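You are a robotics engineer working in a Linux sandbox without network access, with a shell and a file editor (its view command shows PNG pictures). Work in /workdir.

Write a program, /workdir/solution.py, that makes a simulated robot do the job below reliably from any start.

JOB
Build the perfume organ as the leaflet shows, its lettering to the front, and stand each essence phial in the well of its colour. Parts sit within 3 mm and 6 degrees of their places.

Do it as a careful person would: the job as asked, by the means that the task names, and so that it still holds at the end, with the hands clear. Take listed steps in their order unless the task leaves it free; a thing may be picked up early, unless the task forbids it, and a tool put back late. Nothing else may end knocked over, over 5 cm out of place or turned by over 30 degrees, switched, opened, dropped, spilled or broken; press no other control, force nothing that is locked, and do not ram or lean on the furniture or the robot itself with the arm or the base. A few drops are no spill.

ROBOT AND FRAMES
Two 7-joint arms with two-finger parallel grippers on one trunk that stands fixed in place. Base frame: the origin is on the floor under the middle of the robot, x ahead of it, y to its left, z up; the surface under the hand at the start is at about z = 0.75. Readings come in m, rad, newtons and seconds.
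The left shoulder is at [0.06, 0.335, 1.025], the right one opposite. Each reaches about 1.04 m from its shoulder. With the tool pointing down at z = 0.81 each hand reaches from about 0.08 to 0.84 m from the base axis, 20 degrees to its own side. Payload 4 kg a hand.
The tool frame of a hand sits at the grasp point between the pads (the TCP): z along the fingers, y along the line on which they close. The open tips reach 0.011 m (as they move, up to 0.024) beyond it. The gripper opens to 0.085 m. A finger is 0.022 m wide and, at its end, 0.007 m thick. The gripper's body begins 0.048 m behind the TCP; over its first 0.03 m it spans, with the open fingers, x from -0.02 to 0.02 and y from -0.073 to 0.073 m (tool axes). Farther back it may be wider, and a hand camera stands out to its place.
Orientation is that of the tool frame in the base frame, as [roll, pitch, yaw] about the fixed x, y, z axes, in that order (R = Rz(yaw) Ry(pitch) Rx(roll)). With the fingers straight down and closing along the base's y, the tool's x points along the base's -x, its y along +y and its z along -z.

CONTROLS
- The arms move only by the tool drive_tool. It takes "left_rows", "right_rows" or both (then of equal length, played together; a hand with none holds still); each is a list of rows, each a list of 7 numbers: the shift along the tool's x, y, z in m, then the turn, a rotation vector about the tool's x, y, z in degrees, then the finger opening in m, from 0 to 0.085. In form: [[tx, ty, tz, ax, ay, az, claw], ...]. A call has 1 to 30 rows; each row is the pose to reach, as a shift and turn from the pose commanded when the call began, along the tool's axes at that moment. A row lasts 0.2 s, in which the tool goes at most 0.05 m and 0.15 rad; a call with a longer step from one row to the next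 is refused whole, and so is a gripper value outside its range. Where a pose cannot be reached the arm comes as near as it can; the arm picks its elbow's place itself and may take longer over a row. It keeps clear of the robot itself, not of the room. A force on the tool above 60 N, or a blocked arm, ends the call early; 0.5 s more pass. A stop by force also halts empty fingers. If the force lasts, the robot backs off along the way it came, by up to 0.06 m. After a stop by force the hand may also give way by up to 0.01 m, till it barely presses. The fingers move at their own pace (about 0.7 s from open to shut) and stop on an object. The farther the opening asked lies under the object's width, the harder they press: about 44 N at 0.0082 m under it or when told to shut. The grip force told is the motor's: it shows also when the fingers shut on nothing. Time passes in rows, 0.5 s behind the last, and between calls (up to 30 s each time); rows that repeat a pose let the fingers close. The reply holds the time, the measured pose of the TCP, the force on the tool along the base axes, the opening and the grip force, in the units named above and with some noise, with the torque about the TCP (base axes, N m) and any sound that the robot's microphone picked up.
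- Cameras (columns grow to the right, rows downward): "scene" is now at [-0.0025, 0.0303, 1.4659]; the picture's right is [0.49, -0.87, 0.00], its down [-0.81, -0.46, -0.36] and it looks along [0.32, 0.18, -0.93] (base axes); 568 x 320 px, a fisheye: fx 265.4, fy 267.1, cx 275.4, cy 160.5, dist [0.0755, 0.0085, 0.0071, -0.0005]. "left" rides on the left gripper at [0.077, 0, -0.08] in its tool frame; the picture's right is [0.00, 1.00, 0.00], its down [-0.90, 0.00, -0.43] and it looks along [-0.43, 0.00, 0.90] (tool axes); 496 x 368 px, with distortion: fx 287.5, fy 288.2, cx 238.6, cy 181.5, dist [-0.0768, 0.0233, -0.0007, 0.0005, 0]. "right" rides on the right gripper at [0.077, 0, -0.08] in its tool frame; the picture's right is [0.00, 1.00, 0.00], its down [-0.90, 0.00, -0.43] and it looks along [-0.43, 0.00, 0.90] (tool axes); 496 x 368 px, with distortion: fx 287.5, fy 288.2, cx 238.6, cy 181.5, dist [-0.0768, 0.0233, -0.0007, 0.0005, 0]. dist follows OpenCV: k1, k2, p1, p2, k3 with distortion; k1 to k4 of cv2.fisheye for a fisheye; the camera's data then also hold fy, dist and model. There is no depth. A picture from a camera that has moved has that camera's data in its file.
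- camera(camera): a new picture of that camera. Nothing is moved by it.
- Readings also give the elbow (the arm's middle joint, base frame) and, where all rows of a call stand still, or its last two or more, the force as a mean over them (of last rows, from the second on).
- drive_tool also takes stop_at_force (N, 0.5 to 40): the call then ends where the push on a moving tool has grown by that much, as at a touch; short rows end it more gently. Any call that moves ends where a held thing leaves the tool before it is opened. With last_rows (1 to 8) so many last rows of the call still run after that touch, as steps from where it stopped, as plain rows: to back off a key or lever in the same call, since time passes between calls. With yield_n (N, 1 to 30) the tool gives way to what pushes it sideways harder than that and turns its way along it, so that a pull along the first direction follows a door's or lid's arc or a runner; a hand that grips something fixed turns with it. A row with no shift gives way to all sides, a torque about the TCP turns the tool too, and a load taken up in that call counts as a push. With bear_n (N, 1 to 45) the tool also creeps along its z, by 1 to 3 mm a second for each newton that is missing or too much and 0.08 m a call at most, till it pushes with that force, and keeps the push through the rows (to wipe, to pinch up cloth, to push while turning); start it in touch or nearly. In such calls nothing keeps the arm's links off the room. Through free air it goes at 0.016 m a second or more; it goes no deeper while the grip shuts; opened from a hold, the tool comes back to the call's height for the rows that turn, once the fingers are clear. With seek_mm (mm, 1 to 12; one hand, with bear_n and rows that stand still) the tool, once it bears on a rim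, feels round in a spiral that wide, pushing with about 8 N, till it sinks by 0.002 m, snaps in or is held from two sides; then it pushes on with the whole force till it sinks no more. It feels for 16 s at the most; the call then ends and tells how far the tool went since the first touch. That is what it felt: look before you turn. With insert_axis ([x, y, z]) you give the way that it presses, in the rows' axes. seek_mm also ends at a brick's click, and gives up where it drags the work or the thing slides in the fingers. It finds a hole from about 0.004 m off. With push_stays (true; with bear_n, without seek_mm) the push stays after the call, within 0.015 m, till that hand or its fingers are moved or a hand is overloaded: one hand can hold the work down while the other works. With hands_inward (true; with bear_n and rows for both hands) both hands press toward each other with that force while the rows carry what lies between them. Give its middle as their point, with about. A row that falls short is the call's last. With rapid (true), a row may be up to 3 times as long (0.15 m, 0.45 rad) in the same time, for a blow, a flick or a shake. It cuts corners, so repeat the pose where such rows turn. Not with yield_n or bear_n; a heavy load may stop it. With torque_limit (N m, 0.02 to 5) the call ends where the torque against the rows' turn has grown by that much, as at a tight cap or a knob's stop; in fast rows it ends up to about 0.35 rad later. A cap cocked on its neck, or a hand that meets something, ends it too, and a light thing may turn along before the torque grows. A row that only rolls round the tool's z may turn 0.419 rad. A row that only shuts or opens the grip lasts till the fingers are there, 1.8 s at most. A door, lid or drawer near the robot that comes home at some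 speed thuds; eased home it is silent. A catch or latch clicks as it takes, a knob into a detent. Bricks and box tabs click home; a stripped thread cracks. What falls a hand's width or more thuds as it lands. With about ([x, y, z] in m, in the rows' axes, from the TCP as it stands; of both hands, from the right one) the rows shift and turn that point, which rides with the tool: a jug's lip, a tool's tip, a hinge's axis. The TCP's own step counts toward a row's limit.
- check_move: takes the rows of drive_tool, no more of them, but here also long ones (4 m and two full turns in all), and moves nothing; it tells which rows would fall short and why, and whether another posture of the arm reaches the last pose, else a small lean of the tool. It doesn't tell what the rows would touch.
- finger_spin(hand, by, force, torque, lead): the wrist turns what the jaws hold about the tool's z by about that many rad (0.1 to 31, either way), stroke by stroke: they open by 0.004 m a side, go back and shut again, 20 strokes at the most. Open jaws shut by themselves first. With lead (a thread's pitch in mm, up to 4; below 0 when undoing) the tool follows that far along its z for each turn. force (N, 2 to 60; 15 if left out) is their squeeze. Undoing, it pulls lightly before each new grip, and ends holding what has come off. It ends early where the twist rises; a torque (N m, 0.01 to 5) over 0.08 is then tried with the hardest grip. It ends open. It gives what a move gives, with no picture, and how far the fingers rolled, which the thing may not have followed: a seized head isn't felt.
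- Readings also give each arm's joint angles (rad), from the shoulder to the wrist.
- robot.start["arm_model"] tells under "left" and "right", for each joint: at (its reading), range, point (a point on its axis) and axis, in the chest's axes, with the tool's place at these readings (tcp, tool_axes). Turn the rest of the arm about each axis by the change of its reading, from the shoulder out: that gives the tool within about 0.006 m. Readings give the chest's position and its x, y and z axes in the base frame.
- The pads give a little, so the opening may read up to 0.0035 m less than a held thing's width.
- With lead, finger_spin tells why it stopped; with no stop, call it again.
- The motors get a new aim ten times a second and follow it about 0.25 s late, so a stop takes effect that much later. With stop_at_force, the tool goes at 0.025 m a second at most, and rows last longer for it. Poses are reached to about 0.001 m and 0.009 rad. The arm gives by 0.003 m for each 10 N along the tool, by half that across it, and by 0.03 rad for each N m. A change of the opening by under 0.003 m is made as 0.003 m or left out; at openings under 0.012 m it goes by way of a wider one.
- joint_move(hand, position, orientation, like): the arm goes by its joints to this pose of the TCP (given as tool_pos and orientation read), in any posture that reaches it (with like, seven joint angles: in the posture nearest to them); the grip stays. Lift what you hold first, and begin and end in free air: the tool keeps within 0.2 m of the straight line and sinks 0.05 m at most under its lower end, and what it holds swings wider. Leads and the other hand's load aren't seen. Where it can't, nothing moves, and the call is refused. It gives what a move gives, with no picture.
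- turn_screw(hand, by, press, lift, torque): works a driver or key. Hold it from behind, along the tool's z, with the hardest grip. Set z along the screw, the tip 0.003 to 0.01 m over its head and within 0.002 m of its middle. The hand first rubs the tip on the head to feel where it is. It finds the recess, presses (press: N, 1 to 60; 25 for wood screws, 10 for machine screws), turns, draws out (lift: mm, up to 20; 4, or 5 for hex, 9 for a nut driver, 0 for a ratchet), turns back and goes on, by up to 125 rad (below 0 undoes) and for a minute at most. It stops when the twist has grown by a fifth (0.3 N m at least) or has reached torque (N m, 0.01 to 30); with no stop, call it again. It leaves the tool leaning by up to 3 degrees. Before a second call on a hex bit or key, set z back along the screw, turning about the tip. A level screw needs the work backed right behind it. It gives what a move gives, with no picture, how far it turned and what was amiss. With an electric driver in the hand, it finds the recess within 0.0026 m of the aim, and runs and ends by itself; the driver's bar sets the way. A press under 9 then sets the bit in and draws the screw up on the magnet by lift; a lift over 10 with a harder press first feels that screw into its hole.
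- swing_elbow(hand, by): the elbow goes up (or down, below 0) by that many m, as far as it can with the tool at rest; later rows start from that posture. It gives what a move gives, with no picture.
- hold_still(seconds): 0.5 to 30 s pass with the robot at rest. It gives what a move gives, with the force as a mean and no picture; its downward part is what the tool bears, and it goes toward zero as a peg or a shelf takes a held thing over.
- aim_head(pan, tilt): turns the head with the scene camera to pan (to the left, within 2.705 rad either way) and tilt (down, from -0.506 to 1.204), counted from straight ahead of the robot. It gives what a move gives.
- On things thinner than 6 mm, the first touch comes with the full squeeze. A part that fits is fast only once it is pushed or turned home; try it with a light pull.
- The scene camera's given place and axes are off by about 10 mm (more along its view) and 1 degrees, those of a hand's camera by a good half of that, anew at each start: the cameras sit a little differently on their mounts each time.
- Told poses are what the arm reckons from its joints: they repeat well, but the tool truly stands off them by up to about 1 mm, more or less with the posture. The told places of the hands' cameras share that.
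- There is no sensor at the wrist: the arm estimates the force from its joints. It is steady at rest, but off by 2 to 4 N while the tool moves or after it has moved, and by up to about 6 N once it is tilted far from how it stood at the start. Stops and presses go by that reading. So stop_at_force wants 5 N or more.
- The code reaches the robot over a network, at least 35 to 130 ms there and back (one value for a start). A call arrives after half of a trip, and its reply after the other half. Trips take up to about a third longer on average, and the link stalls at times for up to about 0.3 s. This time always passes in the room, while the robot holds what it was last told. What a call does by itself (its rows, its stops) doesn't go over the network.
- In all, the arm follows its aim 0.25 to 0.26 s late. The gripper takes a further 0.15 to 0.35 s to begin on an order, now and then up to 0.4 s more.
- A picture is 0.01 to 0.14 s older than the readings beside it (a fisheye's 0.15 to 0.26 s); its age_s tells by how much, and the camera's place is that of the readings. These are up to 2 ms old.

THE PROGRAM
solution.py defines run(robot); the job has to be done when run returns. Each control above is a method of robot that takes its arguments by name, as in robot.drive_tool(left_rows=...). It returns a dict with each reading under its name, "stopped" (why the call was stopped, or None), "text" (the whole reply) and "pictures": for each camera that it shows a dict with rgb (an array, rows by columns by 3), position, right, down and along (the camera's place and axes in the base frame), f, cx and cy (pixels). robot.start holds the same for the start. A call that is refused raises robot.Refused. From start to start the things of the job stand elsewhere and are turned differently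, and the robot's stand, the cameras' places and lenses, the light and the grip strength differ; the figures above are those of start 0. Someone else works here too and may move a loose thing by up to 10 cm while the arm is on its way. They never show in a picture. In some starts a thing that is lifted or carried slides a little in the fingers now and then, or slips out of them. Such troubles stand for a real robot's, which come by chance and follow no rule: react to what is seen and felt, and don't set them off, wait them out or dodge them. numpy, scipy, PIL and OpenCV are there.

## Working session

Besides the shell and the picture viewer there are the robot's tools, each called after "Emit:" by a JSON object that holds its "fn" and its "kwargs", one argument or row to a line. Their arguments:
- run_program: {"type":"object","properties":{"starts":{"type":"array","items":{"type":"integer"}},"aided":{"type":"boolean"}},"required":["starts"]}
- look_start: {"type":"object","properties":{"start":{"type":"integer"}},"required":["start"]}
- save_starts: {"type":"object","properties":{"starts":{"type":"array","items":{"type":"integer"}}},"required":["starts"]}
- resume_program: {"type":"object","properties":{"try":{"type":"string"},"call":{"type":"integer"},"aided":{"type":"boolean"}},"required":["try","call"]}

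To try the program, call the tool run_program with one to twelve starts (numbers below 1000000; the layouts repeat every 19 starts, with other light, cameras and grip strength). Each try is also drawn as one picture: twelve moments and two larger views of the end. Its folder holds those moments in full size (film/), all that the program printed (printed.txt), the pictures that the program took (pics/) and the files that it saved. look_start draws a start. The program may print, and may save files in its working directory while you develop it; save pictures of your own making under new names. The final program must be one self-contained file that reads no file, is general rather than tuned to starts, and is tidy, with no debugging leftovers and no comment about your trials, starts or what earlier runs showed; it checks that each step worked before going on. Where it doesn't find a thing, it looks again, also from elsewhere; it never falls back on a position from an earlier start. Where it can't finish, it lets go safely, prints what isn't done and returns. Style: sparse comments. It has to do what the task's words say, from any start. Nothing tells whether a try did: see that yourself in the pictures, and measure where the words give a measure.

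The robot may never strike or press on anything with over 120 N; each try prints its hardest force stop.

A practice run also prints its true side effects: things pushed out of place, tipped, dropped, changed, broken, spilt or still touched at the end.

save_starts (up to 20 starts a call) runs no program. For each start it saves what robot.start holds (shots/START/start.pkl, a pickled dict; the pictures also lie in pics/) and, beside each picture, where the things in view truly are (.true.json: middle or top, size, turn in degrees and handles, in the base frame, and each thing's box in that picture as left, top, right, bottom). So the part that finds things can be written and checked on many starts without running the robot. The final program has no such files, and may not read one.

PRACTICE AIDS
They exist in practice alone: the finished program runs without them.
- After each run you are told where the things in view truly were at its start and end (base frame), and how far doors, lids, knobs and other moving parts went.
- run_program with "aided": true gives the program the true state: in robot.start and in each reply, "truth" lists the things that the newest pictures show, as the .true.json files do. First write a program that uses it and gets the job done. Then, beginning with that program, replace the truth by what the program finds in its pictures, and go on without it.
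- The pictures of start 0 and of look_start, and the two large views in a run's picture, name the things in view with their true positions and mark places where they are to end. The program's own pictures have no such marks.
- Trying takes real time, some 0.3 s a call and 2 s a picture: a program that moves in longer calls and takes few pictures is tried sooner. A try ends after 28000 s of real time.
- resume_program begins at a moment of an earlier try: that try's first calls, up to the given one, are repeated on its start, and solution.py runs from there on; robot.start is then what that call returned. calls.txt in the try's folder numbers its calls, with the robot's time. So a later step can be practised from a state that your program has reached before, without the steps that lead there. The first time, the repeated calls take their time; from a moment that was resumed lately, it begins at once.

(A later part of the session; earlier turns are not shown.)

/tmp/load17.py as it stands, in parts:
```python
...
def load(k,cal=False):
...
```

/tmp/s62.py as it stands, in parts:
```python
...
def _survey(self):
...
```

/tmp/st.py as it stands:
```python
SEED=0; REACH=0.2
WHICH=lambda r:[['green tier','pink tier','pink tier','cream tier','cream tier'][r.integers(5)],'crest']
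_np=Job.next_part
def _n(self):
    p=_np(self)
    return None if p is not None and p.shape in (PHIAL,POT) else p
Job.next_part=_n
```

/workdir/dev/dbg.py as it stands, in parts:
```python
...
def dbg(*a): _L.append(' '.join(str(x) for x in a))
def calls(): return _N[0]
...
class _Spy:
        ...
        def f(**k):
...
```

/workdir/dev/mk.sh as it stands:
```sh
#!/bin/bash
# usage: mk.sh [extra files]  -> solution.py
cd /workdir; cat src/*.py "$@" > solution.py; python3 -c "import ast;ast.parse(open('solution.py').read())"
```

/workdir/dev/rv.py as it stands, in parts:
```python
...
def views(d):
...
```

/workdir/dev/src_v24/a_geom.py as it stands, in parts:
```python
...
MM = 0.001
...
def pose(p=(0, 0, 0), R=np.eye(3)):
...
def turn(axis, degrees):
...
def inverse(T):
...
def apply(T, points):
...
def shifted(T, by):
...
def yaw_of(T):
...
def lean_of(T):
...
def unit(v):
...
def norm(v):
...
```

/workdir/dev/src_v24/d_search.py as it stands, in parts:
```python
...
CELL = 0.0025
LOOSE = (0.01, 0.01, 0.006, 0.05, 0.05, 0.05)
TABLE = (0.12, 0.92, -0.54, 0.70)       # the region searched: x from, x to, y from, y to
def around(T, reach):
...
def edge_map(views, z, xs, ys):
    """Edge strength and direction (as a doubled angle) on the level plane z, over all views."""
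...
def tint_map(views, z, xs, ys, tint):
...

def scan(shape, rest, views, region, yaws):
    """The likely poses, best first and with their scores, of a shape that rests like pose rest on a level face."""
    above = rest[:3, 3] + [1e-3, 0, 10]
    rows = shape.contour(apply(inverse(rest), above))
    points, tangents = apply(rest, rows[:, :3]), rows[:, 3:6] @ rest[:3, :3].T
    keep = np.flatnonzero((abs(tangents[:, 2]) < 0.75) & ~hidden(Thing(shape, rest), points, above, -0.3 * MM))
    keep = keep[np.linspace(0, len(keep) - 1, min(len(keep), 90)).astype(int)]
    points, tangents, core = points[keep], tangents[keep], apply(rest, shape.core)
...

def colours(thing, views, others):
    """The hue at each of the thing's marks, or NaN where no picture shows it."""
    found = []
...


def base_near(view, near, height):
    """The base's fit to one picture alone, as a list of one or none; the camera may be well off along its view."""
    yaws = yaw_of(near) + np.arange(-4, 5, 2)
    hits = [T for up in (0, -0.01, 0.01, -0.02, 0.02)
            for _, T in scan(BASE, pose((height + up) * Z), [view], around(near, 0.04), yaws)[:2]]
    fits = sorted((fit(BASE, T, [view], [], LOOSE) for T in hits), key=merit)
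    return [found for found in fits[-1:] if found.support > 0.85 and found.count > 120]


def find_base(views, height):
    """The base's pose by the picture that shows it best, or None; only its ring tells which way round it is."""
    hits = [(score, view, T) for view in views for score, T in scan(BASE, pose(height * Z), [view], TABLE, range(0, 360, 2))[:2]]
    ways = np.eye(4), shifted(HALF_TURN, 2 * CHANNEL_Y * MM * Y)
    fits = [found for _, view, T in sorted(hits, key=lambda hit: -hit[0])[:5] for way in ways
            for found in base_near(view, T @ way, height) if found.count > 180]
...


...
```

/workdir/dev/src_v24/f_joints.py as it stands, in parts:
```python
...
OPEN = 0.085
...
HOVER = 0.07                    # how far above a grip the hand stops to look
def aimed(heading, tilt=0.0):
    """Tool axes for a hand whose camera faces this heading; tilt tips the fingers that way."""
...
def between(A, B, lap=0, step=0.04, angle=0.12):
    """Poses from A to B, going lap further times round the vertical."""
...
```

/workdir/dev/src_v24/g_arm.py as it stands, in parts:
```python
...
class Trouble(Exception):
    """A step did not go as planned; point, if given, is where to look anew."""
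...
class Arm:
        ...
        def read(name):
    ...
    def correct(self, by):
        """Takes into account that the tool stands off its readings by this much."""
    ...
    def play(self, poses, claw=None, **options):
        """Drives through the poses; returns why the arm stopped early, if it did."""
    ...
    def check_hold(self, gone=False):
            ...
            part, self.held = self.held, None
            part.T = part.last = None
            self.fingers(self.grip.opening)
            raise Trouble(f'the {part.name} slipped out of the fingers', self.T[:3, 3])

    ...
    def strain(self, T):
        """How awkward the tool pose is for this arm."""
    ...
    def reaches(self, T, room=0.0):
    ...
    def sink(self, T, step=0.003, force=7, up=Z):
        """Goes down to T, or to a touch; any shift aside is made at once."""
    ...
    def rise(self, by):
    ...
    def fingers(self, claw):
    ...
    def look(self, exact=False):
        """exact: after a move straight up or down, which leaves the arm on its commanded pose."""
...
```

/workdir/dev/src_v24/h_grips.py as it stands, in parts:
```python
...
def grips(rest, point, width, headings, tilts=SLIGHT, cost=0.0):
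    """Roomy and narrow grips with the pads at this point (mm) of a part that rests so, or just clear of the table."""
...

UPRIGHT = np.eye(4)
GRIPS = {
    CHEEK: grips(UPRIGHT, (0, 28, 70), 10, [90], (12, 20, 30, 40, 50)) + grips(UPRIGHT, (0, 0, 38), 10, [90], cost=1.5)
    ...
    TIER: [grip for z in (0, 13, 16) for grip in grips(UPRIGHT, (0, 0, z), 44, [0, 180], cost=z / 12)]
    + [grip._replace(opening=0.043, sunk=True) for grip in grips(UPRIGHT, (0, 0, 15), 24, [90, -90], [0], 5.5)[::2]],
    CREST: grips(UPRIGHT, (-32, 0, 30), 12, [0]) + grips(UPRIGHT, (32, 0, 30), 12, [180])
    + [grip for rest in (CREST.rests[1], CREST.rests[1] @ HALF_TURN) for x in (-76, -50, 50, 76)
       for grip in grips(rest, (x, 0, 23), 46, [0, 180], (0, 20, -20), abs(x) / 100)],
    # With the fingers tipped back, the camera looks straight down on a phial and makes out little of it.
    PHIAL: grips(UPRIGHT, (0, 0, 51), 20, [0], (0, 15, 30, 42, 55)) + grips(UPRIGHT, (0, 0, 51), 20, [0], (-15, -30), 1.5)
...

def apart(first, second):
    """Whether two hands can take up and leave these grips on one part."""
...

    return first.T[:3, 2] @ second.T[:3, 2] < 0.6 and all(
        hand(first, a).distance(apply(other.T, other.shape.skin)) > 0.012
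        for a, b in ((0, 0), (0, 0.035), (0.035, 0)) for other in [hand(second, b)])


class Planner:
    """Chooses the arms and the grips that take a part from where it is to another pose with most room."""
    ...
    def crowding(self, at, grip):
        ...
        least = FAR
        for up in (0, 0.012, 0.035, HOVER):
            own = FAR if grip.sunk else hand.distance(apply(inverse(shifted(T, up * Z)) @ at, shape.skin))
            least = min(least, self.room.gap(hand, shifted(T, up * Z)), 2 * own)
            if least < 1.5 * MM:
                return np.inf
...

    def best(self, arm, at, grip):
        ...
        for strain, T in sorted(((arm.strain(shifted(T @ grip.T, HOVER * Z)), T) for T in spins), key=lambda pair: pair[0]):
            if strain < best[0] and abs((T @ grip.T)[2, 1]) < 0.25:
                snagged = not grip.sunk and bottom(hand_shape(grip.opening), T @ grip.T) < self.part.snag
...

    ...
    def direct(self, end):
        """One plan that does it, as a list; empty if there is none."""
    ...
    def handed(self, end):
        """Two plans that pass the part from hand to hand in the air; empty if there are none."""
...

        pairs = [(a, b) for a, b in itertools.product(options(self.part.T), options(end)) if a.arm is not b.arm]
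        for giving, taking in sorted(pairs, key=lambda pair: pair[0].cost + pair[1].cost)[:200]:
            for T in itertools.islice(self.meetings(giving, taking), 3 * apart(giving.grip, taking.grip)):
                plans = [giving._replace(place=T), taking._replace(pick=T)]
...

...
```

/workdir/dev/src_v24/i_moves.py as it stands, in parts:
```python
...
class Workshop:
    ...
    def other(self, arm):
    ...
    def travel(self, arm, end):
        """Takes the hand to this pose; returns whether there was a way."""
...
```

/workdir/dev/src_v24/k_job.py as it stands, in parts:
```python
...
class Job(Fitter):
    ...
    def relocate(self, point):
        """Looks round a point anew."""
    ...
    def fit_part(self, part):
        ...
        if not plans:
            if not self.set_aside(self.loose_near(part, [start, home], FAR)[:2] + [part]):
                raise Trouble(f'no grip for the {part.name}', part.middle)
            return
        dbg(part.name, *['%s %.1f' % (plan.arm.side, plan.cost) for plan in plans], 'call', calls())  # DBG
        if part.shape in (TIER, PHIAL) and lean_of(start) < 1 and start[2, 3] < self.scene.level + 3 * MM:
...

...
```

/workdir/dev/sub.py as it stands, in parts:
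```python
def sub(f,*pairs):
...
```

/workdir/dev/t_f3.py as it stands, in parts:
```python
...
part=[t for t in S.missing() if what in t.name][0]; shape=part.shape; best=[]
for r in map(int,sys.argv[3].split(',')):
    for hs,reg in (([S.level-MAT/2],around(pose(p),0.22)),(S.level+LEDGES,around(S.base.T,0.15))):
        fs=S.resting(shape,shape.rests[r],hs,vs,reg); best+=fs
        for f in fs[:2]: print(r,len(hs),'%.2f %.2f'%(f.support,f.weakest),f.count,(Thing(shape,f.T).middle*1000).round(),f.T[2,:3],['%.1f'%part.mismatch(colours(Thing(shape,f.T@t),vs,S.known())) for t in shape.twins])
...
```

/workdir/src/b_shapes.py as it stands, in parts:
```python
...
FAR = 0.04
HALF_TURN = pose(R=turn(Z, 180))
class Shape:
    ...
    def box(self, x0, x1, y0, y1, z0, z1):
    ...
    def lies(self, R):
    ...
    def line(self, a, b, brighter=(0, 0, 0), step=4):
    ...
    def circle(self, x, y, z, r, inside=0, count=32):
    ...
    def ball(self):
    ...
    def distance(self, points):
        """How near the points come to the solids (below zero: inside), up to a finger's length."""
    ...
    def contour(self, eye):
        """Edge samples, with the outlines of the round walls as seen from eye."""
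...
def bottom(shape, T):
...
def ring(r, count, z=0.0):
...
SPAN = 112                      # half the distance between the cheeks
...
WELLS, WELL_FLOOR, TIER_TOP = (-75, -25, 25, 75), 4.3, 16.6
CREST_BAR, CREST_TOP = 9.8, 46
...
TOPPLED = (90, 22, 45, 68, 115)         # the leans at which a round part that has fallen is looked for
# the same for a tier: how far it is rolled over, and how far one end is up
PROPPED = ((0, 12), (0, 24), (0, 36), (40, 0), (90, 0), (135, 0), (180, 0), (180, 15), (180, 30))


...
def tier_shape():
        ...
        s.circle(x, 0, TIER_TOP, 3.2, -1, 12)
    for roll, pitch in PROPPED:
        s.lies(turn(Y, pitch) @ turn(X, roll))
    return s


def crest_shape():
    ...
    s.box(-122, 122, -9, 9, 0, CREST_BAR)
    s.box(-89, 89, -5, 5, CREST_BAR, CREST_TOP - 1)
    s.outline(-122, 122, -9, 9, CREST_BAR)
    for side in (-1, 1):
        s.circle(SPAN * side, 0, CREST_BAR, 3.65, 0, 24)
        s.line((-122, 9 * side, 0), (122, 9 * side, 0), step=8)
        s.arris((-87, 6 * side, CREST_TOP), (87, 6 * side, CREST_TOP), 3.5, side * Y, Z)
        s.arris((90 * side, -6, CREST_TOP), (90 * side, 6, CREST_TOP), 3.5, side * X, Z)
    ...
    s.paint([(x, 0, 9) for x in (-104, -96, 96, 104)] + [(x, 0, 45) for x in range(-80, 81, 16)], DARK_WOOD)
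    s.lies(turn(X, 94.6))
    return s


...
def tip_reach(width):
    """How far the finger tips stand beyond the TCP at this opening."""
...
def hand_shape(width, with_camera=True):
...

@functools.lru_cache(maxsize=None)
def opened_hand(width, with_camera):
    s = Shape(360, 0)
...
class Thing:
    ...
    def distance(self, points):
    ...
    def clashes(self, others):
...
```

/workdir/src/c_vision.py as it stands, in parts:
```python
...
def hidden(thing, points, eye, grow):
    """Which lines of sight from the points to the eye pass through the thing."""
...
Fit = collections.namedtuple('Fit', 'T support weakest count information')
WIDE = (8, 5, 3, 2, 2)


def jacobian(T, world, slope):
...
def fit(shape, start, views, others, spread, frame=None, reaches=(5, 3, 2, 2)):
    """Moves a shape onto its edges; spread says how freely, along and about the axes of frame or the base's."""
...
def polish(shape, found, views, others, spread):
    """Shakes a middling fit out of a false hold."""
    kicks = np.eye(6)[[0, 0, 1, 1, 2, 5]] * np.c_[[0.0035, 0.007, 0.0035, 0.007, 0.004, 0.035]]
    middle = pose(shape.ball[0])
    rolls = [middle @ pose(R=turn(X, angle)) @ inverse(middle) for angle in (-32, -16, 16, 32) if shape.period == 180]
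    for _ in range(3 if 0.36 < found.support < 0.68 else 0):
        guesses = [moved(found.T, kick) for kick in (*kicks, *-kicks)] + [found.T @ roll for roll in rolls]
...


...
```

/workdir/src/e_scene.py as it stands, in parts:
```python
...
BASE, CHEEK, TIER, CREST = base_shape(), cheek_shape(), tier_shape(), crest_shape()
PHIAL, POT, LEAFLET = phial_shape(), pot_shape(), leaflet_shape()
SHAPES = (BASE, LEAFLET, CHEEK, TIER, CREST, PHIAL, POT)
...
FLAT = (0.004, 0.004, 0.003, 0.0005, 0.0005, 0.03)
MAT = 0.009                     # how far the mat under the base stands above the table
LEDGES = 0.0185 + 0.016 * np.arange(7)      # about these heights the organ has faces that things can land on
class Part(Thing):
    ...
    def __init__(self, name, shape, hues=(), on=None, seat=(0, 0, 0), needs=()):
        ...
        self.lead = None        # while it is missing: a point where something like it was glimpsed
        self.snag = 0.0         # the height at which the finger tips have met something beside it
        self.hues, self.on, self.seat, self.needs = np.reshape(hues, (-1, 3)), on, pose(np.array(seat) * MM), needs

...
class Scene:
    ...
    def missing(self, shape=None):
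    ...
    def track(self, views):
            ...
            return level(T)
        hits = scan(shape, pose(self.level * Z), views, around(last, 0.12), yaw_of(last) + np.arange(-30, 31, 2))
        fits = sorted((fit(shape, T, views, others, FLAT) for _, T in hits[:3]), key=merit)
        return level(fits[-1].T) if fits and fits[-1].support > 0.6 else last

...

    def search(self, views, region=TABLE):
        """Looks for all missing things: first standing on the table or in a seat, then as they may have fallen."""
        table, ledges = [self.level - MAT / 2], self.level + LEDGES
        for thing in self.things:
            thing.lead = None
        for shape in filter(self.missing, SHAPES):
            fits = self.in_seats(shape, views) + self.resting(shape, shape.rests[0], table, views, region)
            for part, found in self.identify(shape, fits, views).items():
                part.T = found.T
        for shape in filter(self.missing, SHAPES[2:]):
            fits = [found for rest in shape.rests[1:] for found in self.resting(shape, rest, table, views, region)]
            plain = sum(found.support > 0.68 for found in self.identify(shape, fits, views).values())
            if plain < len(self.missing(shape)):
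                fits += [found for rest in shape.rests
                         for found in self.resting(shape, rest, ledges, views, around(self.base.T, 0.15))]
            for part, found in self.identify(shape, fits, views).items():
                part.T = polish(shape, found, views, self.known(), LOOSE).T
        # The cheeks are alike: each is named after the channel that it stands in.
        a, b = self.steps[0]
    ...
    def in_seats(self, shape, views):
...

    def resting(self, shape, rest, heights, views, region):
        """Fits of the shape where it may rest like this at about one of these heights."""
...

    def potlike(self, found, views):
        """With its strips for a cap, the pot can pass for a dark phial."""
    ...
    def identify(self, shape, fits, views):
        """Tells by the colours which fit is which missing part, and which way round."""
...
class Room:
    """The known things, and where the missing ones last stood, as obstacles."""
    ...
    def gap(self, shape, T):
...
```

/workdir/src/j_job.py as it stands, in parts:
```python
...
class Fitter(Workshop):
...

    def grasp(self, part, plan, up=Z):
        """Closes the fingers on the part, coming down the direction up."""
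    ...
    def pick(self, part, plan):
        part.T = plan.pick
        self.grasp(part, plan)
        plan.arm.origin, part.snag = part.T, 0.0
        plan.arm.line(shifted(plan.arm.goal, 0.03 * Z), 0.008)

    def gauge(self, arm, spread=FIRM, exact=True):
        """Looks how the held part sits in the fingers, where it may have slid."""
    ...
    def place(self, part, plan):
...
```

```bash
cd /workdir && python3 - <<'EOF'
exec(open('/workdir/dev/sub.py').read())
s=open('src/d_search.py').read()
a=s.index('def scan(shape'); b=s.index('def colours(')
s=s[:a]+'''class Scanner:
    """Finds the likely poses of a shape in a region, by its edges and its colour in these pictures."""

    def __init__(self, shape, views, region):
        self.shape, self.corner = shape, np.array(region[::2])
        self.pad = int(max(norm(apply(rest, shape.corners)[:, :2]).max() for rest in shape.rests) / CELL) + 2
        self.size = [2 * int((b - a) / CELL / 2) for a, b in (region[:2], region[2:])]
        xs, ys = (start + CELL * np.arange(-self.pad, n + self.pad) for start, n in zip(self.corner, self.size))
        self.edges = functools.lru_cache(None)(lambda level: edge_map(views, level * CELL, xs, ys))
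        self.tints = functools.lru_cache(None)(lambda level: tint_map(views, level * CELL, xs, ys, shape.tint))

    def gather(self, points, maps, weights):
        total = np.zeros(self.size, np.float32)
        for (i, j, _), part, weight in zip(np.round(points / CELL).astype(int) + self.pad, maps, weights):
            cv2.scaleAdd(part[i:i + self.size[0], j:j + self.size[1]], weight / len(points), total, total)
        return total

    def scan(self, rest, yaws):
        """Scores and poses, best first, for the shape resting like pose rest on a level face."""
        shape, above = self.shape, rest[:3, 3] + [1e-3, 0, 10]
        rows = shape.contour(apply(inverse(rest), above))
        points, tangents = apply(rest, rows[:, :3]), rows[:, 3:6] @ rest[:3, :3].T
        keep = np.flatnonzero((abs(tangents[:, 2]) < 0.8) & ~hidden(Thing(shape, rest), points, above, -0.3 * MM))
        keep = keep[np.linspace(0, len(keep) - 1, min(len(keep), 90)).astype(int)]
        points, tangents, core = points[keep], tangents[keep], apply(rest, shape.core)
        along, askew = zip(*map(self.edges, np.round(points[:, 2] / CELL)))
        tints = list(map(self.tints, np.round(core[:, 2] / CELL)))
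        best, best_yaw = np.zeros(self.size, np.float32), np.zeros(self.size)
        for yaw in yaws:
            R = turn(Z, yaw).T
            doubled = 2 * (np.arctan2(tangents[:, 1], tangents[:, 0]) + np.radians(yaw + 90))
            score = self.gather(points @ R, along, np.cos(doubled)) + self.gather(points @ R, askew, np.sin(doubled))
            if len(core):
                score *= np.clip(self.gather(core @ R, tints, np.ones(len(core))) / 0.45, 0.2, 1) ** 2
            best_yaw[score > best] = yaw
            best = np.maximum(best, score)
        peaks = np.argwhere((best == cv2.dilate(best, np.ones((5, 5)))) & (best > 0.03))
        return [(best[at], pose([*(self.corner + CELL * np.array(at)), 0], turn(Z, best_yaw[at])) @ rest)
                for at in sorted(map(tuple, peaks), key=lambda at: -best[at])[:100]]


'''+s[b:]
open('src/d_search.py','w').write(s)
sub('d_search.py','''    yaws = yaw_of(near) + np.arange(-4, 5, 2)
    hits = [T for up in (0, -0.01, 0.01, -0.02, 0.02)
            for _, T in scan(BASE, pose((height + up) * Z), [view], around(near, 0.04), yaws)[:2]]
''','''    scanner, yaws = Scanner(BASE, [view], around(near, 0.04)), yaw_of(near) + np.arange(-4, 5, 2)
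    hits = [T for up in (0, -0.01, 0.01, -0.02, 0.02) for _, T in scanner.scan(pose((height + up) * Z), yaws)[:2]]
''','''    hits = [(score, view, T) for view in views for score, T in scan(BASE, pose(height * Z), [view], TABLE, range(0, 360, 2))[:2]]
''','''    hits = [(score, view, T) for view in views
            for score, T in Scanner(BASE, [view], TABLE).scan(pose(height * Z), range(0, 360, 2))[:2]]
''')
sub('b_shapes.py','''# the same for a tier: how far it is rolled over, and how far one end is up
PROPPED = ((0, 12), (0, 24), (0, 36), (40, 0), (90, 0), (135, 0), (180, 0), (180, 15), (180, 30))
''','''PROPPED = [turn(X, roll) for roll in (180, 30, 60, 120, 150)] + [       # the same for a long part
    turn(Y, pitch) @ turn(X, roll) for roll in (0, 180, 90, -90) for pitch in (12, 24, 36, 48)]
''','''    for roll, pitch in PROPPED:
        s.lies(turn(Y, pitch) @ turn(X, roll))
''','''    for R in (turn(X, 90), *PROPPED):
        s.lies(R)
''','''    s.lies(turn(X, 94.6))
''','''    for R in (turn(X, 94.6), *PROPPED):
        s.lies(R)
''')
s=open('src/e_scene.py').read()
a=s.index('    def search(self'); b=s.index('        # The cheeks are alike')
s=s[:a]+'''    def search(self, views, region=TABLE):
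        """Looks for all missing things: first standing on the table or in a seat, then as they may have fallen."""
        table, ledges, standing = [self.level - MAT / 2], self.level + LEDGES, {}
        for thing in self.things:
            thing.lead = None
        for shape in filter(self.missing, SHAPES):
            standing[shape] = self.in_seats(shape, views) + self.resting(shape, shape.rests[:1], table, views, region)
            for part, found in self.identify(shape, standing[shape], views).items():
                if found.support > PLAIN or not part.dropped:
                    part.T = found.T
        for shape in filter(self.missing, SHAPES[2:]):
            fits = standing[shape] + self.resting(shape, shape.rests[1:], table, views, region)
            if sum(found.support > PLAIN for found in self.identify(shape, fits, views).values()) < len(self.missing(shape)):
                fits += self.resting(shape, shape.rests, ledges, views, around(self.base.T, 0.15))
            for part, found in self.identify(shape, fits, views).items():
                part.T = polish(shape, found, views, self.known(), LOOSE).T
'''+s[b:]
a=s.index('    def resting(self'); b=s.index('    def potlike(')
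s=s[:a]+'''    def resting(self, shape, rests, heights, views, region):
        """Fits of the shape where it may rest in one of these ways, at about one of these heights."""
        known, fits, scanner, wanted = self.known(), [], Scanner(shape, views, region), len(self.missing(shape))
        for rest in rests:
            yaws = range(0, max(shape.period, 1) if rest is shape.rests[0] else 360, 2 if shape.period else 6)
            hits = sorted((hit for z in heights for hit in scanner.scan(shifted(rest, z * Z), yaws)), key=lambda hit: -hit[0])
            free = (T for _, T in hits if not Thing(shape, shifted(T, MAT / 2 * Z)).clashes(known))
            fits += [settle(shape, T, views, known) for T in itertools.islice(free, wanted + min(6, 60 // len(rests)))]
        fits.sort(key=merit, reverse=True)
        if shape.period and sum(found.support > PLAIN for found in fits) < wanted:
            fits[:4] = [polish(shape, found, views, known, LOOSE) for found in fits[:4]]
        return [found for found in fits
                if not Thing(shape, found.T).clashes(known) and bottom(shape, found.T) > self.level - 2.5 * MAT]

'''+s[b:]
open('src/e_scene.py','w').write(s)
sub('e_scene.py','''@functools.lru_cache(maxsize=None)
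def carcass''','''def settle(shape, T, views, others):
    """The fit near T, on the mat or beside it; leaning just as T does, unless that fits worse."""
    found = max((fit(shape, shifted(T, Z * up), views, others, LOOSE) for up in (-MAT / 2, MAT / 2)), key=lambda f: f.support)
    if found.support > 0.42:
        found = fit(shape, found.T, views, others, LOOSE)
    R = turn(Z, yaw_of(found.T[:3, :3] @ T[:3, :3].T)) @ T[:3, :3]
    flat = fit(shape, pose(Thing(shape, found.T).middle - R @ shape.ball[0], R), views, others, FLAT)
    return flat if flat.support > found.support - 0.05 else found


@functools.lru_cache(maxsize=None)
def carcass''',
'''        hits = scan(shape, pose(self.level * Z), views, around(last, 0.12), yaw_of(last) + np.arange(-30, 31, 2))
''','''        hits = Scanner(shape, views, around(last, 0.12)).scan(pose(self.level * Z), yaw_of(last) + np.arange(-30, 31, 2))
''',
'''        self.snag = 0.0 ''','''        self.dropped = False
        self.snag = 0.0 ''')
sub('c_vision.py','''WIDE = (8, 5, 3, 2, 2)
''','''WIDE = (8, 5, 3, 2, 2)
PLAIN = 0.68                    # the support that leaves no doubt
''','0.36 < found.support < 0.68','0.36 < found.support < PLAIN')
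sub('g_arm.py','''            part.T = part.last = None
''','''            part.T, part.last, part.dropped = None, None, True
''')
EOF
(timeout 570 python3 dev/t_f2.py tier 045_start102 045_start104 045_start105 > /tmp/o1 2>&1 &  timeout 570 python3 dev/t_f2.py crest 045_start101 045_start102 045_start103 045_start104 > /tmp/o2 2>&1; wait); cat /tmp/o1 /tmp/o2 | cut -c1-130
```

```text
  found pink tier 0.96 hue 0.2 lean 179 [444.03 146.64 826.26]
045_start102 time 136 missing [] []
   R [-0.    0.01 -1.  ] [[0.01, -0.0, -0.02], [9.0, 9.0, 9.0], [9.0, 9.0, 9.0], [9.0, 9.0, 9.0], [9.0, 9.0, 9.0], [0.05, 0.01, -0
  found cream tier 0.94 hue 0.4 lean 149 [333.26 182.55 783.97]
  found cream tier 0.94 hue 0.4 lean 149 [333.26 182.55 783.97]
045_start104 time 49 missing [] []
   R [ 0.   -0.52 -0.85] [[0.02, -0.01, -0.16], [9.0, 9.0, 9.0], [9.0, 9.0, 9.0], [9.0, 9.0, 9.0], [9.0, 9.0, 9.0], [-0.03, -0.06,
  found green tier 0.87 hue 0.4 lean 180 [315.85 264.54 783.83]
  found green tier 0.87 hue 0.4 lean 180 [315.85 264.54 783.83]
045_start105 time 150 missing ['cream tier'] [array([0.33, 0.21, 0.76])]
   R [-0.  0. -1.] [[0.02, -0.01, -0.02], [9.0, 9.0, 9.0], [9.0, 9.0, 9.0], [9.0, 9.0, 9.0], [9.0, 9.0, 9.0], [-0.04, -0.11, -0.03
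045_start101 time 165 missing ['crest'] [array([0.46, 0.14, 0.78])]
  found crest 0.89 hue 0.3 lean 55 [693.51 178.62 756.86]
  found crest 0.89 hue 0.3 lean 55 [693.51 178.62 756.86]
045_start102 time 88 missing [] []
   R [ 0.   -0.82  0.57] [[-0.1, 0.01, 0.17], [9.0, 9.0, 9.0]]
  found crest 0.79 hue 1.1 lean 148 [615.68  87.73 843.23]
  found crest 0.79 hue 1.1 lean 148 [615.68  87.73 843.23]
045_start103 time 72 missing [] []
   R [ 0.48 -0.2  -0.85] [[-0.04, 0.01, 0.19], [0.06, -0.0, -0.71]]
045_start104 time 171 missing ['crest'] [array([0.62, 0.17, 0.77])]
```

```bash
cd /workdir && python3 - <<'EOF'
exec(open('/workdir/dev/sub.py').read())
sub('b_shapes.py','''    s.box(-89, 89, -5, 5, CREST_BAR, CREST_TOP - 1)
''','''    s.box(-89, 89, -5, 5, CREST_BAR, CREST_TOP - 1)
    for side in (-1, 1):
        s.circle(SPAN * side, 0, 0, 3.65, 0, 24)
        s.line((122 * side, -9, 0), (122 * side, 9, 0))
    s.edges, s.under = s.under, s.edges
''')
sub('dev/t_f3.py','''for r in map(int,sys.argv[3].split(',')):
''','''for r in [0]:
''','fs=S.resting(shape,shape.rests[r],hs,vs,reg)',"fs=sorted(S.resting(shape,[shape.rests[int(r)] for r in sys.argv[3].split(',')] if sys.argv[3]!='all' else shape.rests,hs,vs,reg),key=merit,reverse=True)",'fs[:2]','fs[:4]')
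EOF
(python3 dev/t_f3.py 045_start101 crest all a > /tmp/o1 &  python3 dev/t_f3.py 045_start104 crest all b > /tmp/o2; wait); cat /tmp/o1 /tmp/o2 | cut -c1-160; python3 - <<'EOF'
import cv2,numpy as np
cv2.imwrite('/workdir/v/a.png',np.vstack([cv2.imread('/workdir/v/%s.png'%k) for k in 'ab']))
EOF
```

```text
0 1 0.56 0.56 1135 [455. 132. 774.] [ 0.    0.5  -0.87] ['0.9', '3.3']
0 1 0.37 0.12 971 [491. 146. 779.] [-0.01  0.05 -1.  ] ['2.8', '0.5']
0 1 0.36 0.18 913 [461. 143. 773.] [0.   0.5  0.87] ['0.8', '3.2']
0 1 0.34 0.11 870 [423. 139. 773.] [-0.    0.5   0.87] ['0.9', '3.3']
0 7 0.38 0.13 1173 [456.  94. 799.] [0.01 0.55 0.83] ['0.0', '1.5']
0 7 0.37 0.11 1173 [465.  95. 799.] [0.03 0.56 0.83] ['0.0', '1.5']
0 7 0.33 0.30 1265 [455. 131. 787.] [-0.    0.87 -0.5 ] ['0.5', '2.9']
0 7 0.28 0.07 950 [460. 100. 802.] [-0.    1.   -0.08] ['0.1', '1.8']
[[nan, nan, nan], [0.13, -0.17, -0.2]]
[[0.39, -0.14, -0.05], [nan, nan, nan]]
0 1 0.67 0.34 1100 [619. 165. 770.] [ 0.   -0.15  0.99] ['1.5', '2.0']
0 1 0.62 0.52 1224 [628. 204. 772.] [ 0.    0.5  -0.87] ['1.4', '3.4']
0 1 0.57 0.34 1241 [626. 181. 774.] [-0.01  0.42 -0.91] ['1.4', '3.3']
0 1 0.60 0.19 989 [622. 181. 765.] [-0.  0.  1.] ['1.3', '3.1']
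0 7 0.53 0.12 664 [363.  37. 803.] [-0.03  0.9  -0.44] ['0.2', '2.0']
0 7 0.44 0.22 763 [353.  14. 805.] [ 0.01  0.53 -0.85] ['0.4', '2.7']
0 7 0.40 0.16 587 [361.   4. 794.] [-0.06  0.85  0.52] ['0.2', '2.3']
0 7 0.39 0.28 756 [369.  22. 826.] [ 0.01  0.52 -0.85] ['0.2', '2.1']
[[0.27, -0.04, -0.18], [0.12, -0.19, -0.41]]
[[0.38, -0.16, -0.26], [0.01, -0.07, -0.33]]
```

View /workdir/v/a.png

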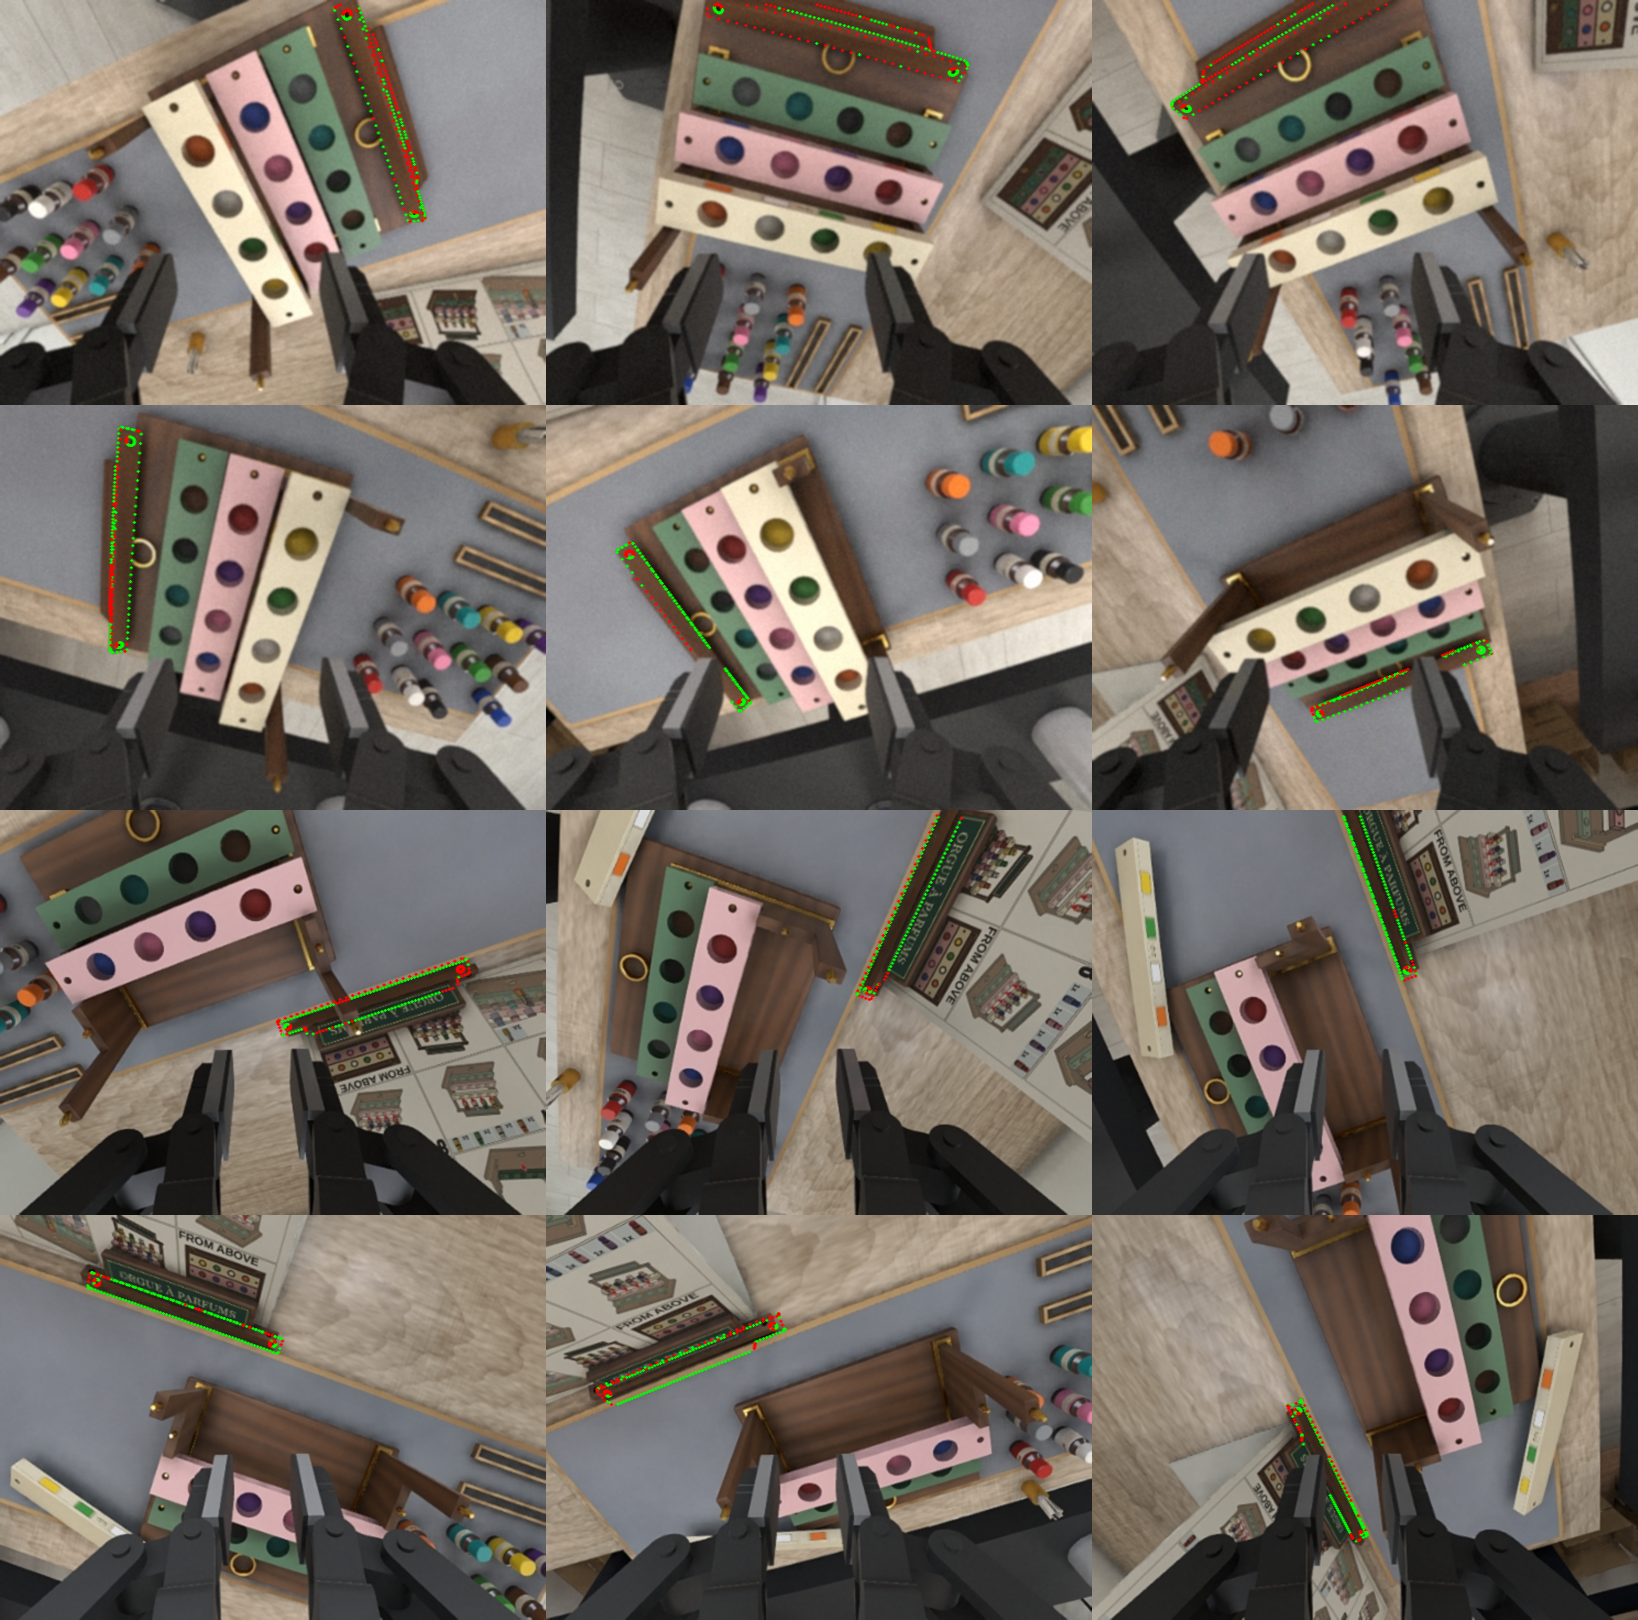

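```bash
cd /workdir && python3 - <<'EOF'
exec(open('/workdir/dev/sub.py').read())
sub('c_vision.py','''    middle = pose(shape.ball[0])
    rolls = [middle @ pose(R=turn(X, angle)) @ inverse(middle) for angle in (-32, -16, 16, 32) if shape.period == 180]
''','''    bar = pose(5 * MM * Z)
    rolls = [bar @ pose(R=turn(X, angle)) @ inverse(bar) for angle in range(-60, 61, 10) if shape.period == 180]
''')
EOF
(timeout 570 python3 dev/t_f2.py crest 045_start101 045_start109 045_start107 045_start108 > /tmp/o1 2>&1 &  timeout 570 python3 dev/t_f2.py crest 045_start104 045_start110 045_start111 045_start112 > /tmp/o2 2>&1; wait); cat /tmp/o1 /tmp/o2 | cut -c1-130
```

```text
  found crest 0.76 hue 0.6 lean 132 [456.19 119.45 792.78]
  found crest 0.76 hue 0.6 lean 132 [456.19 119.45 792.78]
045_start101 time 66 missing [] []
   R [ 0.    0.74 -0.67] [[9.0, 9.0, 9.0], [0.12, -0.14, -0.14]]
045_start109 time 144 missing ['crest'] [None]
  found crest 0.68 hue 0.2 lean 95 [616.68 274.94 760.15]
  found crest 0.68 hue 0.2 lean 95 [616.68 274.94 760.15]
045_start107 time 61 missing [] []
   R [ 0.    1.   -0.08] [[9.0, 9.0, 9.0], [0.02, -0.03, 0.19]]
  found crest 0.83 hue 0.4 lean 0 [740.12 169.9  749.28]
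045_start108 time 6 missing [] []
   R [0. 0. 1.] [[-0.04, -0.07, -0.29], [9.0, 9.0, 9.0]]
045_start104 time 219 missing ['crest'] [array([0.62, 0.17, 0.77])]
  found crest 0.73 hue 0.1 lean 104 [764.53 190.13 760.38]
  found crest 0.73 hue 0.1 lean 104 [764.53 190.13 760.38]
045_start110 time 100 missing [] []
   R [ 0.01  0.97 -0.25] [[9.0, 9.0, 9.0], [0.03, -0.01, 0.14]]
  found crest 0.64 hue 0.4 lean 4 [606.44 203.46 757.77]
  found crest 0.57 hue 0.2 lean 98 [549.79 201.75 771.05]
  found crest 0.57 hue 0.2 lean 98 [549.79 201.75 771.05]
045_start111 time 183 missing [] []
```

```bash
cd /workdir && python3 - <<'EOF'
exec(open('/workdir/dev/sub.py').read())
sub('h_grips.py','''UPRIGHT = np.eye(4)
''','''def overturned(shape, sideways, upside_down):
    """Grips on a long part that has rolled over, off its middle to leave room for the other hand; each as (y, z, width)."""
    (y, z, width), found = sideways, []
    for x in (-76, -50, 50, 76):
        for side, twin in zip((1, -1), shape.twins):
            found += grips(shape.rests[1] @ twin, (x, side * y, z), width, [0, 180], (0, 20, -20), abs(x) / 100)
        found += grips(shape.rests[2], (x, *upside_down[:2]), upside_down[2], [0, 180], (0, 30, 42, 55), abs(x) / 100)
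    return found


UPRIGHT = np.eye(4)
''','''[0], 5.5)[::2]],
''','''[0], 5.5)[::2]]
    + overturned(TIER, (10, TIER_TOP / 2, TIER_TOP), (0, 4, 44)),
''','''    CREST: grips(UPRIGHT, (-32, 0, 30), 12, [0]) + grips(UPRIGHT, (32, 0, 30), 12, [180])
    + [grip for rest in (CREST.rests[1], CREST.rests[1] @ HALF_TURN) for x in (-76, -50, 50, 76)
       for grip in grips(rest, (x, 0, 23), 46, [0, 180], (0, 20, -20), abs(x) / 100)],
''','''    CREST: grips(UPRIGHT, (-32, 0, 30), 12, [0]) + grips(UPRIGHT, (32, 0, 30), 12, [180])
    + overturned(CREST, (0, CREST_TOP / 2, CREST_TOP), (0, 5, 18)),
''','''def apart(first''','''def rising(T):
    """The steepest way up along the pads of a hand at pose T."""
    return unit(Z - T[2, 1] * T[:3, 1])


def apart(first''','''        for up in (0, 0.012, 0.035, HOVER):
            own = FAR if grip.sunk else hand.distance(apply(inverse(shifted(T, up * Z)) @ at, shape.skin))
            least = min(least, self.room.gap(hand, shifted(T, up * Z)), 2 * own)
''','''        for up in np.outer((0, 0.012, 0.035, HOVER), rising(T)):
            own = FAR if grip.sunk else hand.distance(apply(inverse(shifted(T, up)) @ at, shape.skin))
            least = min(least, self.room.gap(hand, shifted(T, up)), 2 * own)
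''','''abs((T @ grip.T)[2, 1]) < 0.25:''','''abs((T @ grip.T)[2, 1]) < (0.7 if self.part.shape.period else 0.25):''')
sub('j_job.py','def grasp(self, part, plan, up=Z):','def grasp(self, part, plan, up):',
'''        self.grasp(part, plan)
''','''        self.grasp(part, plan, rising(part.T @ plan.grip.T))
''','''    def gauge(self''','''    def draw_clear(self, part):
        """Slides a long part that no grip gets at away from its neighbours, under the shut finger tips."""
        room, skin, hand = Room(self.scene, part), apply(part.T, part.shape.skin), hand_shape(0)
        way = max(ring(0.025, 12), key=lambda way: room.gap(part.shape, shifted(part.T, way)))
        top = max(skin[norm((skin - part.middle)[:, :2]) < 6 * MM], key=lambda point: point[2])
        axes = [aimed(yaw_of(part.T) + side, tilt) for side in (-90, 90) for tilt in (0, 20, -20)]
        options = [(arm, T) for R in axes for T in [pose(top - tip_reach(0) * R[:, 2], R)] for arm in self.arms
                   if room.gap(hand, T) > 4 * MM and arm.reaches(T)]
        for arm, T in sorted(options, key=lambda option: option[0].strain(option[1])):
            if self.travel(arm, shifted(T, HOVER * Z)):
                dbg(part.name, 'NOTE draw', arm.side, way * 1000, top * 1000, 'call', calls())  # DBG
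                arm.fingers(0)
                arm.line(shifted(T, 0.02 * Z))
                arm.sink(shifted(T, -0.008 * Z), force=6)
                arm.play(between(arm.goal, shifted(arm.goal, way), step=0.002), bear_n=7)
                arm.rise(HOVER)
                arm.fingers(OPEN)
                part.T = part.last = None
                return

    def gauge(self''')
sub('k_job.py','''[:2] + [part]):
                raise''','''[:2] + [part]):
                if part.dropped and part.shape in (TIER, CREST):
                    self.draw_clear(part)
                raise''','''raise Trouble(f'no grip for the {part.name}', part.middle)''','''raise Trouble(f'no grip for the {part.name}', start[:3, 3])''')
EOF
cat > dev/t_p20.py <<'EOF'
exec(open('/workdir/dev/rv.py').read().split("if __name__")[0])
import types
def fake(k):
    st=pickle.load(open(glob.glob('/workdir/shots/*/start.pkl')[0],'rb')); return types.SimpleNamespace(start=st)
for f in sys.argv[1:]:
    J=Job(fake(0)); S=J.scene; w=pickle.load(open('/tmp/w_%s.pkl'%f,'rb'))
    for t in S.things: t.T=w.get(t.name)
    S.level=S.base.T[2,3]
    part=S.steps[4][0] if 'crest' in f else None
    if part is None: part=[p for p in S.parts if p.shape is TIER and p.T is not None and lean_of(p.T)>20][0]
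    t=time.time(); P=Planner(S,J.arms,part); plans=P.direct(part.home) or P.handed(part.home)
    print(f,'lean %.0f'%lean_of(part.T),'%.0fs'%(time.time()-t),[(p.arm.side,round(p.cost,1),(p.grip.T[:3,3]*1000).round(),p.grip.T[:3,2].round(1),(p.place[:3,3]*1000).round()) for p in plans],flush=True)
    if not plans:
        o=[(round(g.cost+c,1),a.side,(g.T[:3,3]*1000).round().tolist(),g.T[:3,2].round(1).tolist()) for g in P.grips for a in J.arms for c,T in [P.best(a,part.T,g)] if T is not None]
        print('    picks',len(o),sorted(o)[:3])
EOF
ls /tmp/w_*; python3 dev/t_p20.py 102_tier 104_tier 105_tier 101_crest 102_crest 103_crest 107_crest 108_crest 110_crest
```

```text
/tmp/w_101_crest.pkl
/tmp/w_102_crest.pkl
/tmp/w_102_tier.pkl
/tmp/w_103_crest.pkl
/tmp/w_104_tier.pkl
/tmp/w_105_tier.pkl
/tmp/w_107_crest.pkl
/tmp/w_108_crest.pkl
/tmp/w_110_crest.pkl
/tmp/w_111_crest.pkl
102_tier lean 179 76s []
    picks 46 [(np.float64(1.6), 'left', [50.0, 0.0, -10.0], [0.0, -0.0, 1.0]), (np.float64(1.7), 'left', [-50.0, 0.0, -10.0], [0.0, -0.0, 1.0]), (np.float64(1.8), 'left', [76.0, 0.0, -10.0], [0.0, -0.0, 1.0])]
104_tier lean 149 4s []
    picks 0 []
105_tier lean 180 79s []
    picks 48 [(np.float64(1.3), 'left', [50.0, 0.0, -10.0], [0.0, -0.0, 1.0]), (np.float64(1.5), 'right', [50.0, 0.0, -10.0], [0.0, -0.0, 1.0]), (np.float64(1.7), 'right', [50.0, 0.0, -10.0], [0.0, -0.0, 1.0])]
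101_crest lean 132 2s []
    picks 0 []
102_crest lean 55 1s []
    picks 0 []
103_crest lean 148 1s []
    picks 0 []
107_crest lean 95 1s []
    picks 0 []
108_crest lean 0 1s []
    picks 0 []
110_crest lean 104 1s []
    picks 0 []
```

```bash
cd /workdir && python3 - <<'EOF'
exec(open('/workdir/dev/sub.py').read())
sub('h_grips.py','''    return first.T[:3, 2] @ second.T[:3, 2] < 0.6 and all(
        hand(first, a).distance(apply(other.T, other.shape.skin)) > 0.012
        for a, b in ((0, 0), (0, 0.035), (0.035, 0)) for other in [hand(second, b)])
''','''    return all(hand(first, a).distance(apply(other.T, other.shape.skin)) > 0.012
               for a, b in ((0, 0), (0, 0.035), (0.035, 0)) for other in [hand(second, b)])
''','''options(end)) if a.arm is not b.arm]
''','''options(end))
                 if a.arm is not b.arm and -0.35 < a.grip.T[:3, 2] @ b.grip.T[:3, 2] < 0.6]
''')
EOF
python3 dev/t_p20.py 102_tier 105_tier
```

```text
102_tier lean 179 10s [('left', np.float64(4.1), array([-43.,   0., -10.]), array([-0.5, -0. ,  0.9]), array([ 420.,    8., 1001.])), ('right', np.float64(5.3), array([ 9., -0., 26.]), array([-0.7,  0. , -0.7]), array([501., 100., 825.]))]
105_tier lean 180 9s [('right', np.float64(3.1), array([-43.,   0., -10.]), array([-0.5, -0. ,  0.9]), array([ 420.,   -8., 1001.])), ('left', np.float64(4.7), array([ 9., -0., 26.]), array([-0.7,  0. , -0.7]), array([452., 150., 792.]))]
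```

```bash
cd /workdir && cat > dev/state2.py <<'EOF'
# state2.py run:what ... : a survey replacement that restores the state of those runs right after that slip
import pickle,sys,numpy as np,re
C=[]
for a in sys.argv[1:]:
    d,what=a.split(':'); d='/workdir/runs/'+d; D=pickle.load(open(d+'/views.pkl','rb')); V=D['views']; L=open(d+'/log.txt').read().split('\n')
    n=[int(l.split()[1]) for l in L if 'slipped' in l and what in l][-1]
    after=[v for v in V if v['call']>n][0]; side=[v for v in V if v['call']<=n][-1]['side']
    cal={l.split()[1]:np.array([float(x) for x in re.findall(r'-?\d+\.\d*',l.split(']')[1])]) for l in L if l.startswith('cal')}
    eyes={s:[(v['fix'].tolist(),v['gain'].tolist(),v['mount'].tolist()) for v in V if v['side']==s and v['call']>80][0] for s in ('left','right')}
    p=[c for c in D['calls'] if c[0]==n][0][4][0 if side=='left' else 3]
    plots=[T.tolist() for k,T in [v for v in V if v['call']>66][0]['world'].items() if 'tier' in k and T is not None and after['world'][k] is not None and after['world'][k][2,3]>T[2,3]+0.02 or (what=='tier' and 'tier' in k and T is not None and after['world'][k] is None)]
    C.append(dict(W={k:None if T is None else T.tolist() for k,T in after['world'].items()},E=eyes,B=((cal['right']-cal['left'])/2000).tolist(),side=side,p=list(p),what=what,plots=plots))
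    print(a,n,file=sys.stderr)
print('\n_C=%r'%C)
print('''def _survey(self):
    c=min(_C,key=lambda c:norm(np.array(c['p'])-self.robot.start[c['side']+'_tool_pos']))
    for t in self.scene.things:
        t.T=None if c['W'][t.name] is None else np.array(c['W'][t.name]); t.dropped=t.T is None
        if t.T is None and c['what'] not in t.name: self.hunts[t]=self.tries[t]=99
    for a in self.arms:
        a.eye.fix,a.eye.gain,a.eye.mount=map(np.array,c['E'][a.side]); a.correct(np.array(c['B'])*a.sign); a.claw=a.width; a.look()
    self.scene.level=self.scene.base.T[2,3]; self.plots=[np.array(T) for T in c['plots']]; _WHAT[0]=c['what']
    self.relocate(np.array(c['p']))
Workshop.survey=_survey
_np=Job.next_part; _WHAT=[None]
def _n(self):
    p=_np(self)
    if all(q.placed for q in self.scene.parts if q.dropped and self.tries[q]<99): p=None
    return None if p is not None and p.shape in (PHIAL,POT) else p
Job.next_part=_n''')
EOF
python3 dev/state2.py 045_start102:tier 045_start104:tier 045_start105:tier 045_start107:crest 045_start108:crest 045_start110:crest 045_start103:crest 045_start101:crest 045_start102:crest > /tmp/st.py; dev/mk.sh dev/dbg.py /tmp/st.py
```

```text
045_start102:tier 219
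045_start104:tier 175
045_start105:tier 239
045_start107:crest 330
045_start108:crest 212
045_start110:crest 201
045_start103:crest 205
045_start101:crest 225
045_start102:crest 429
```

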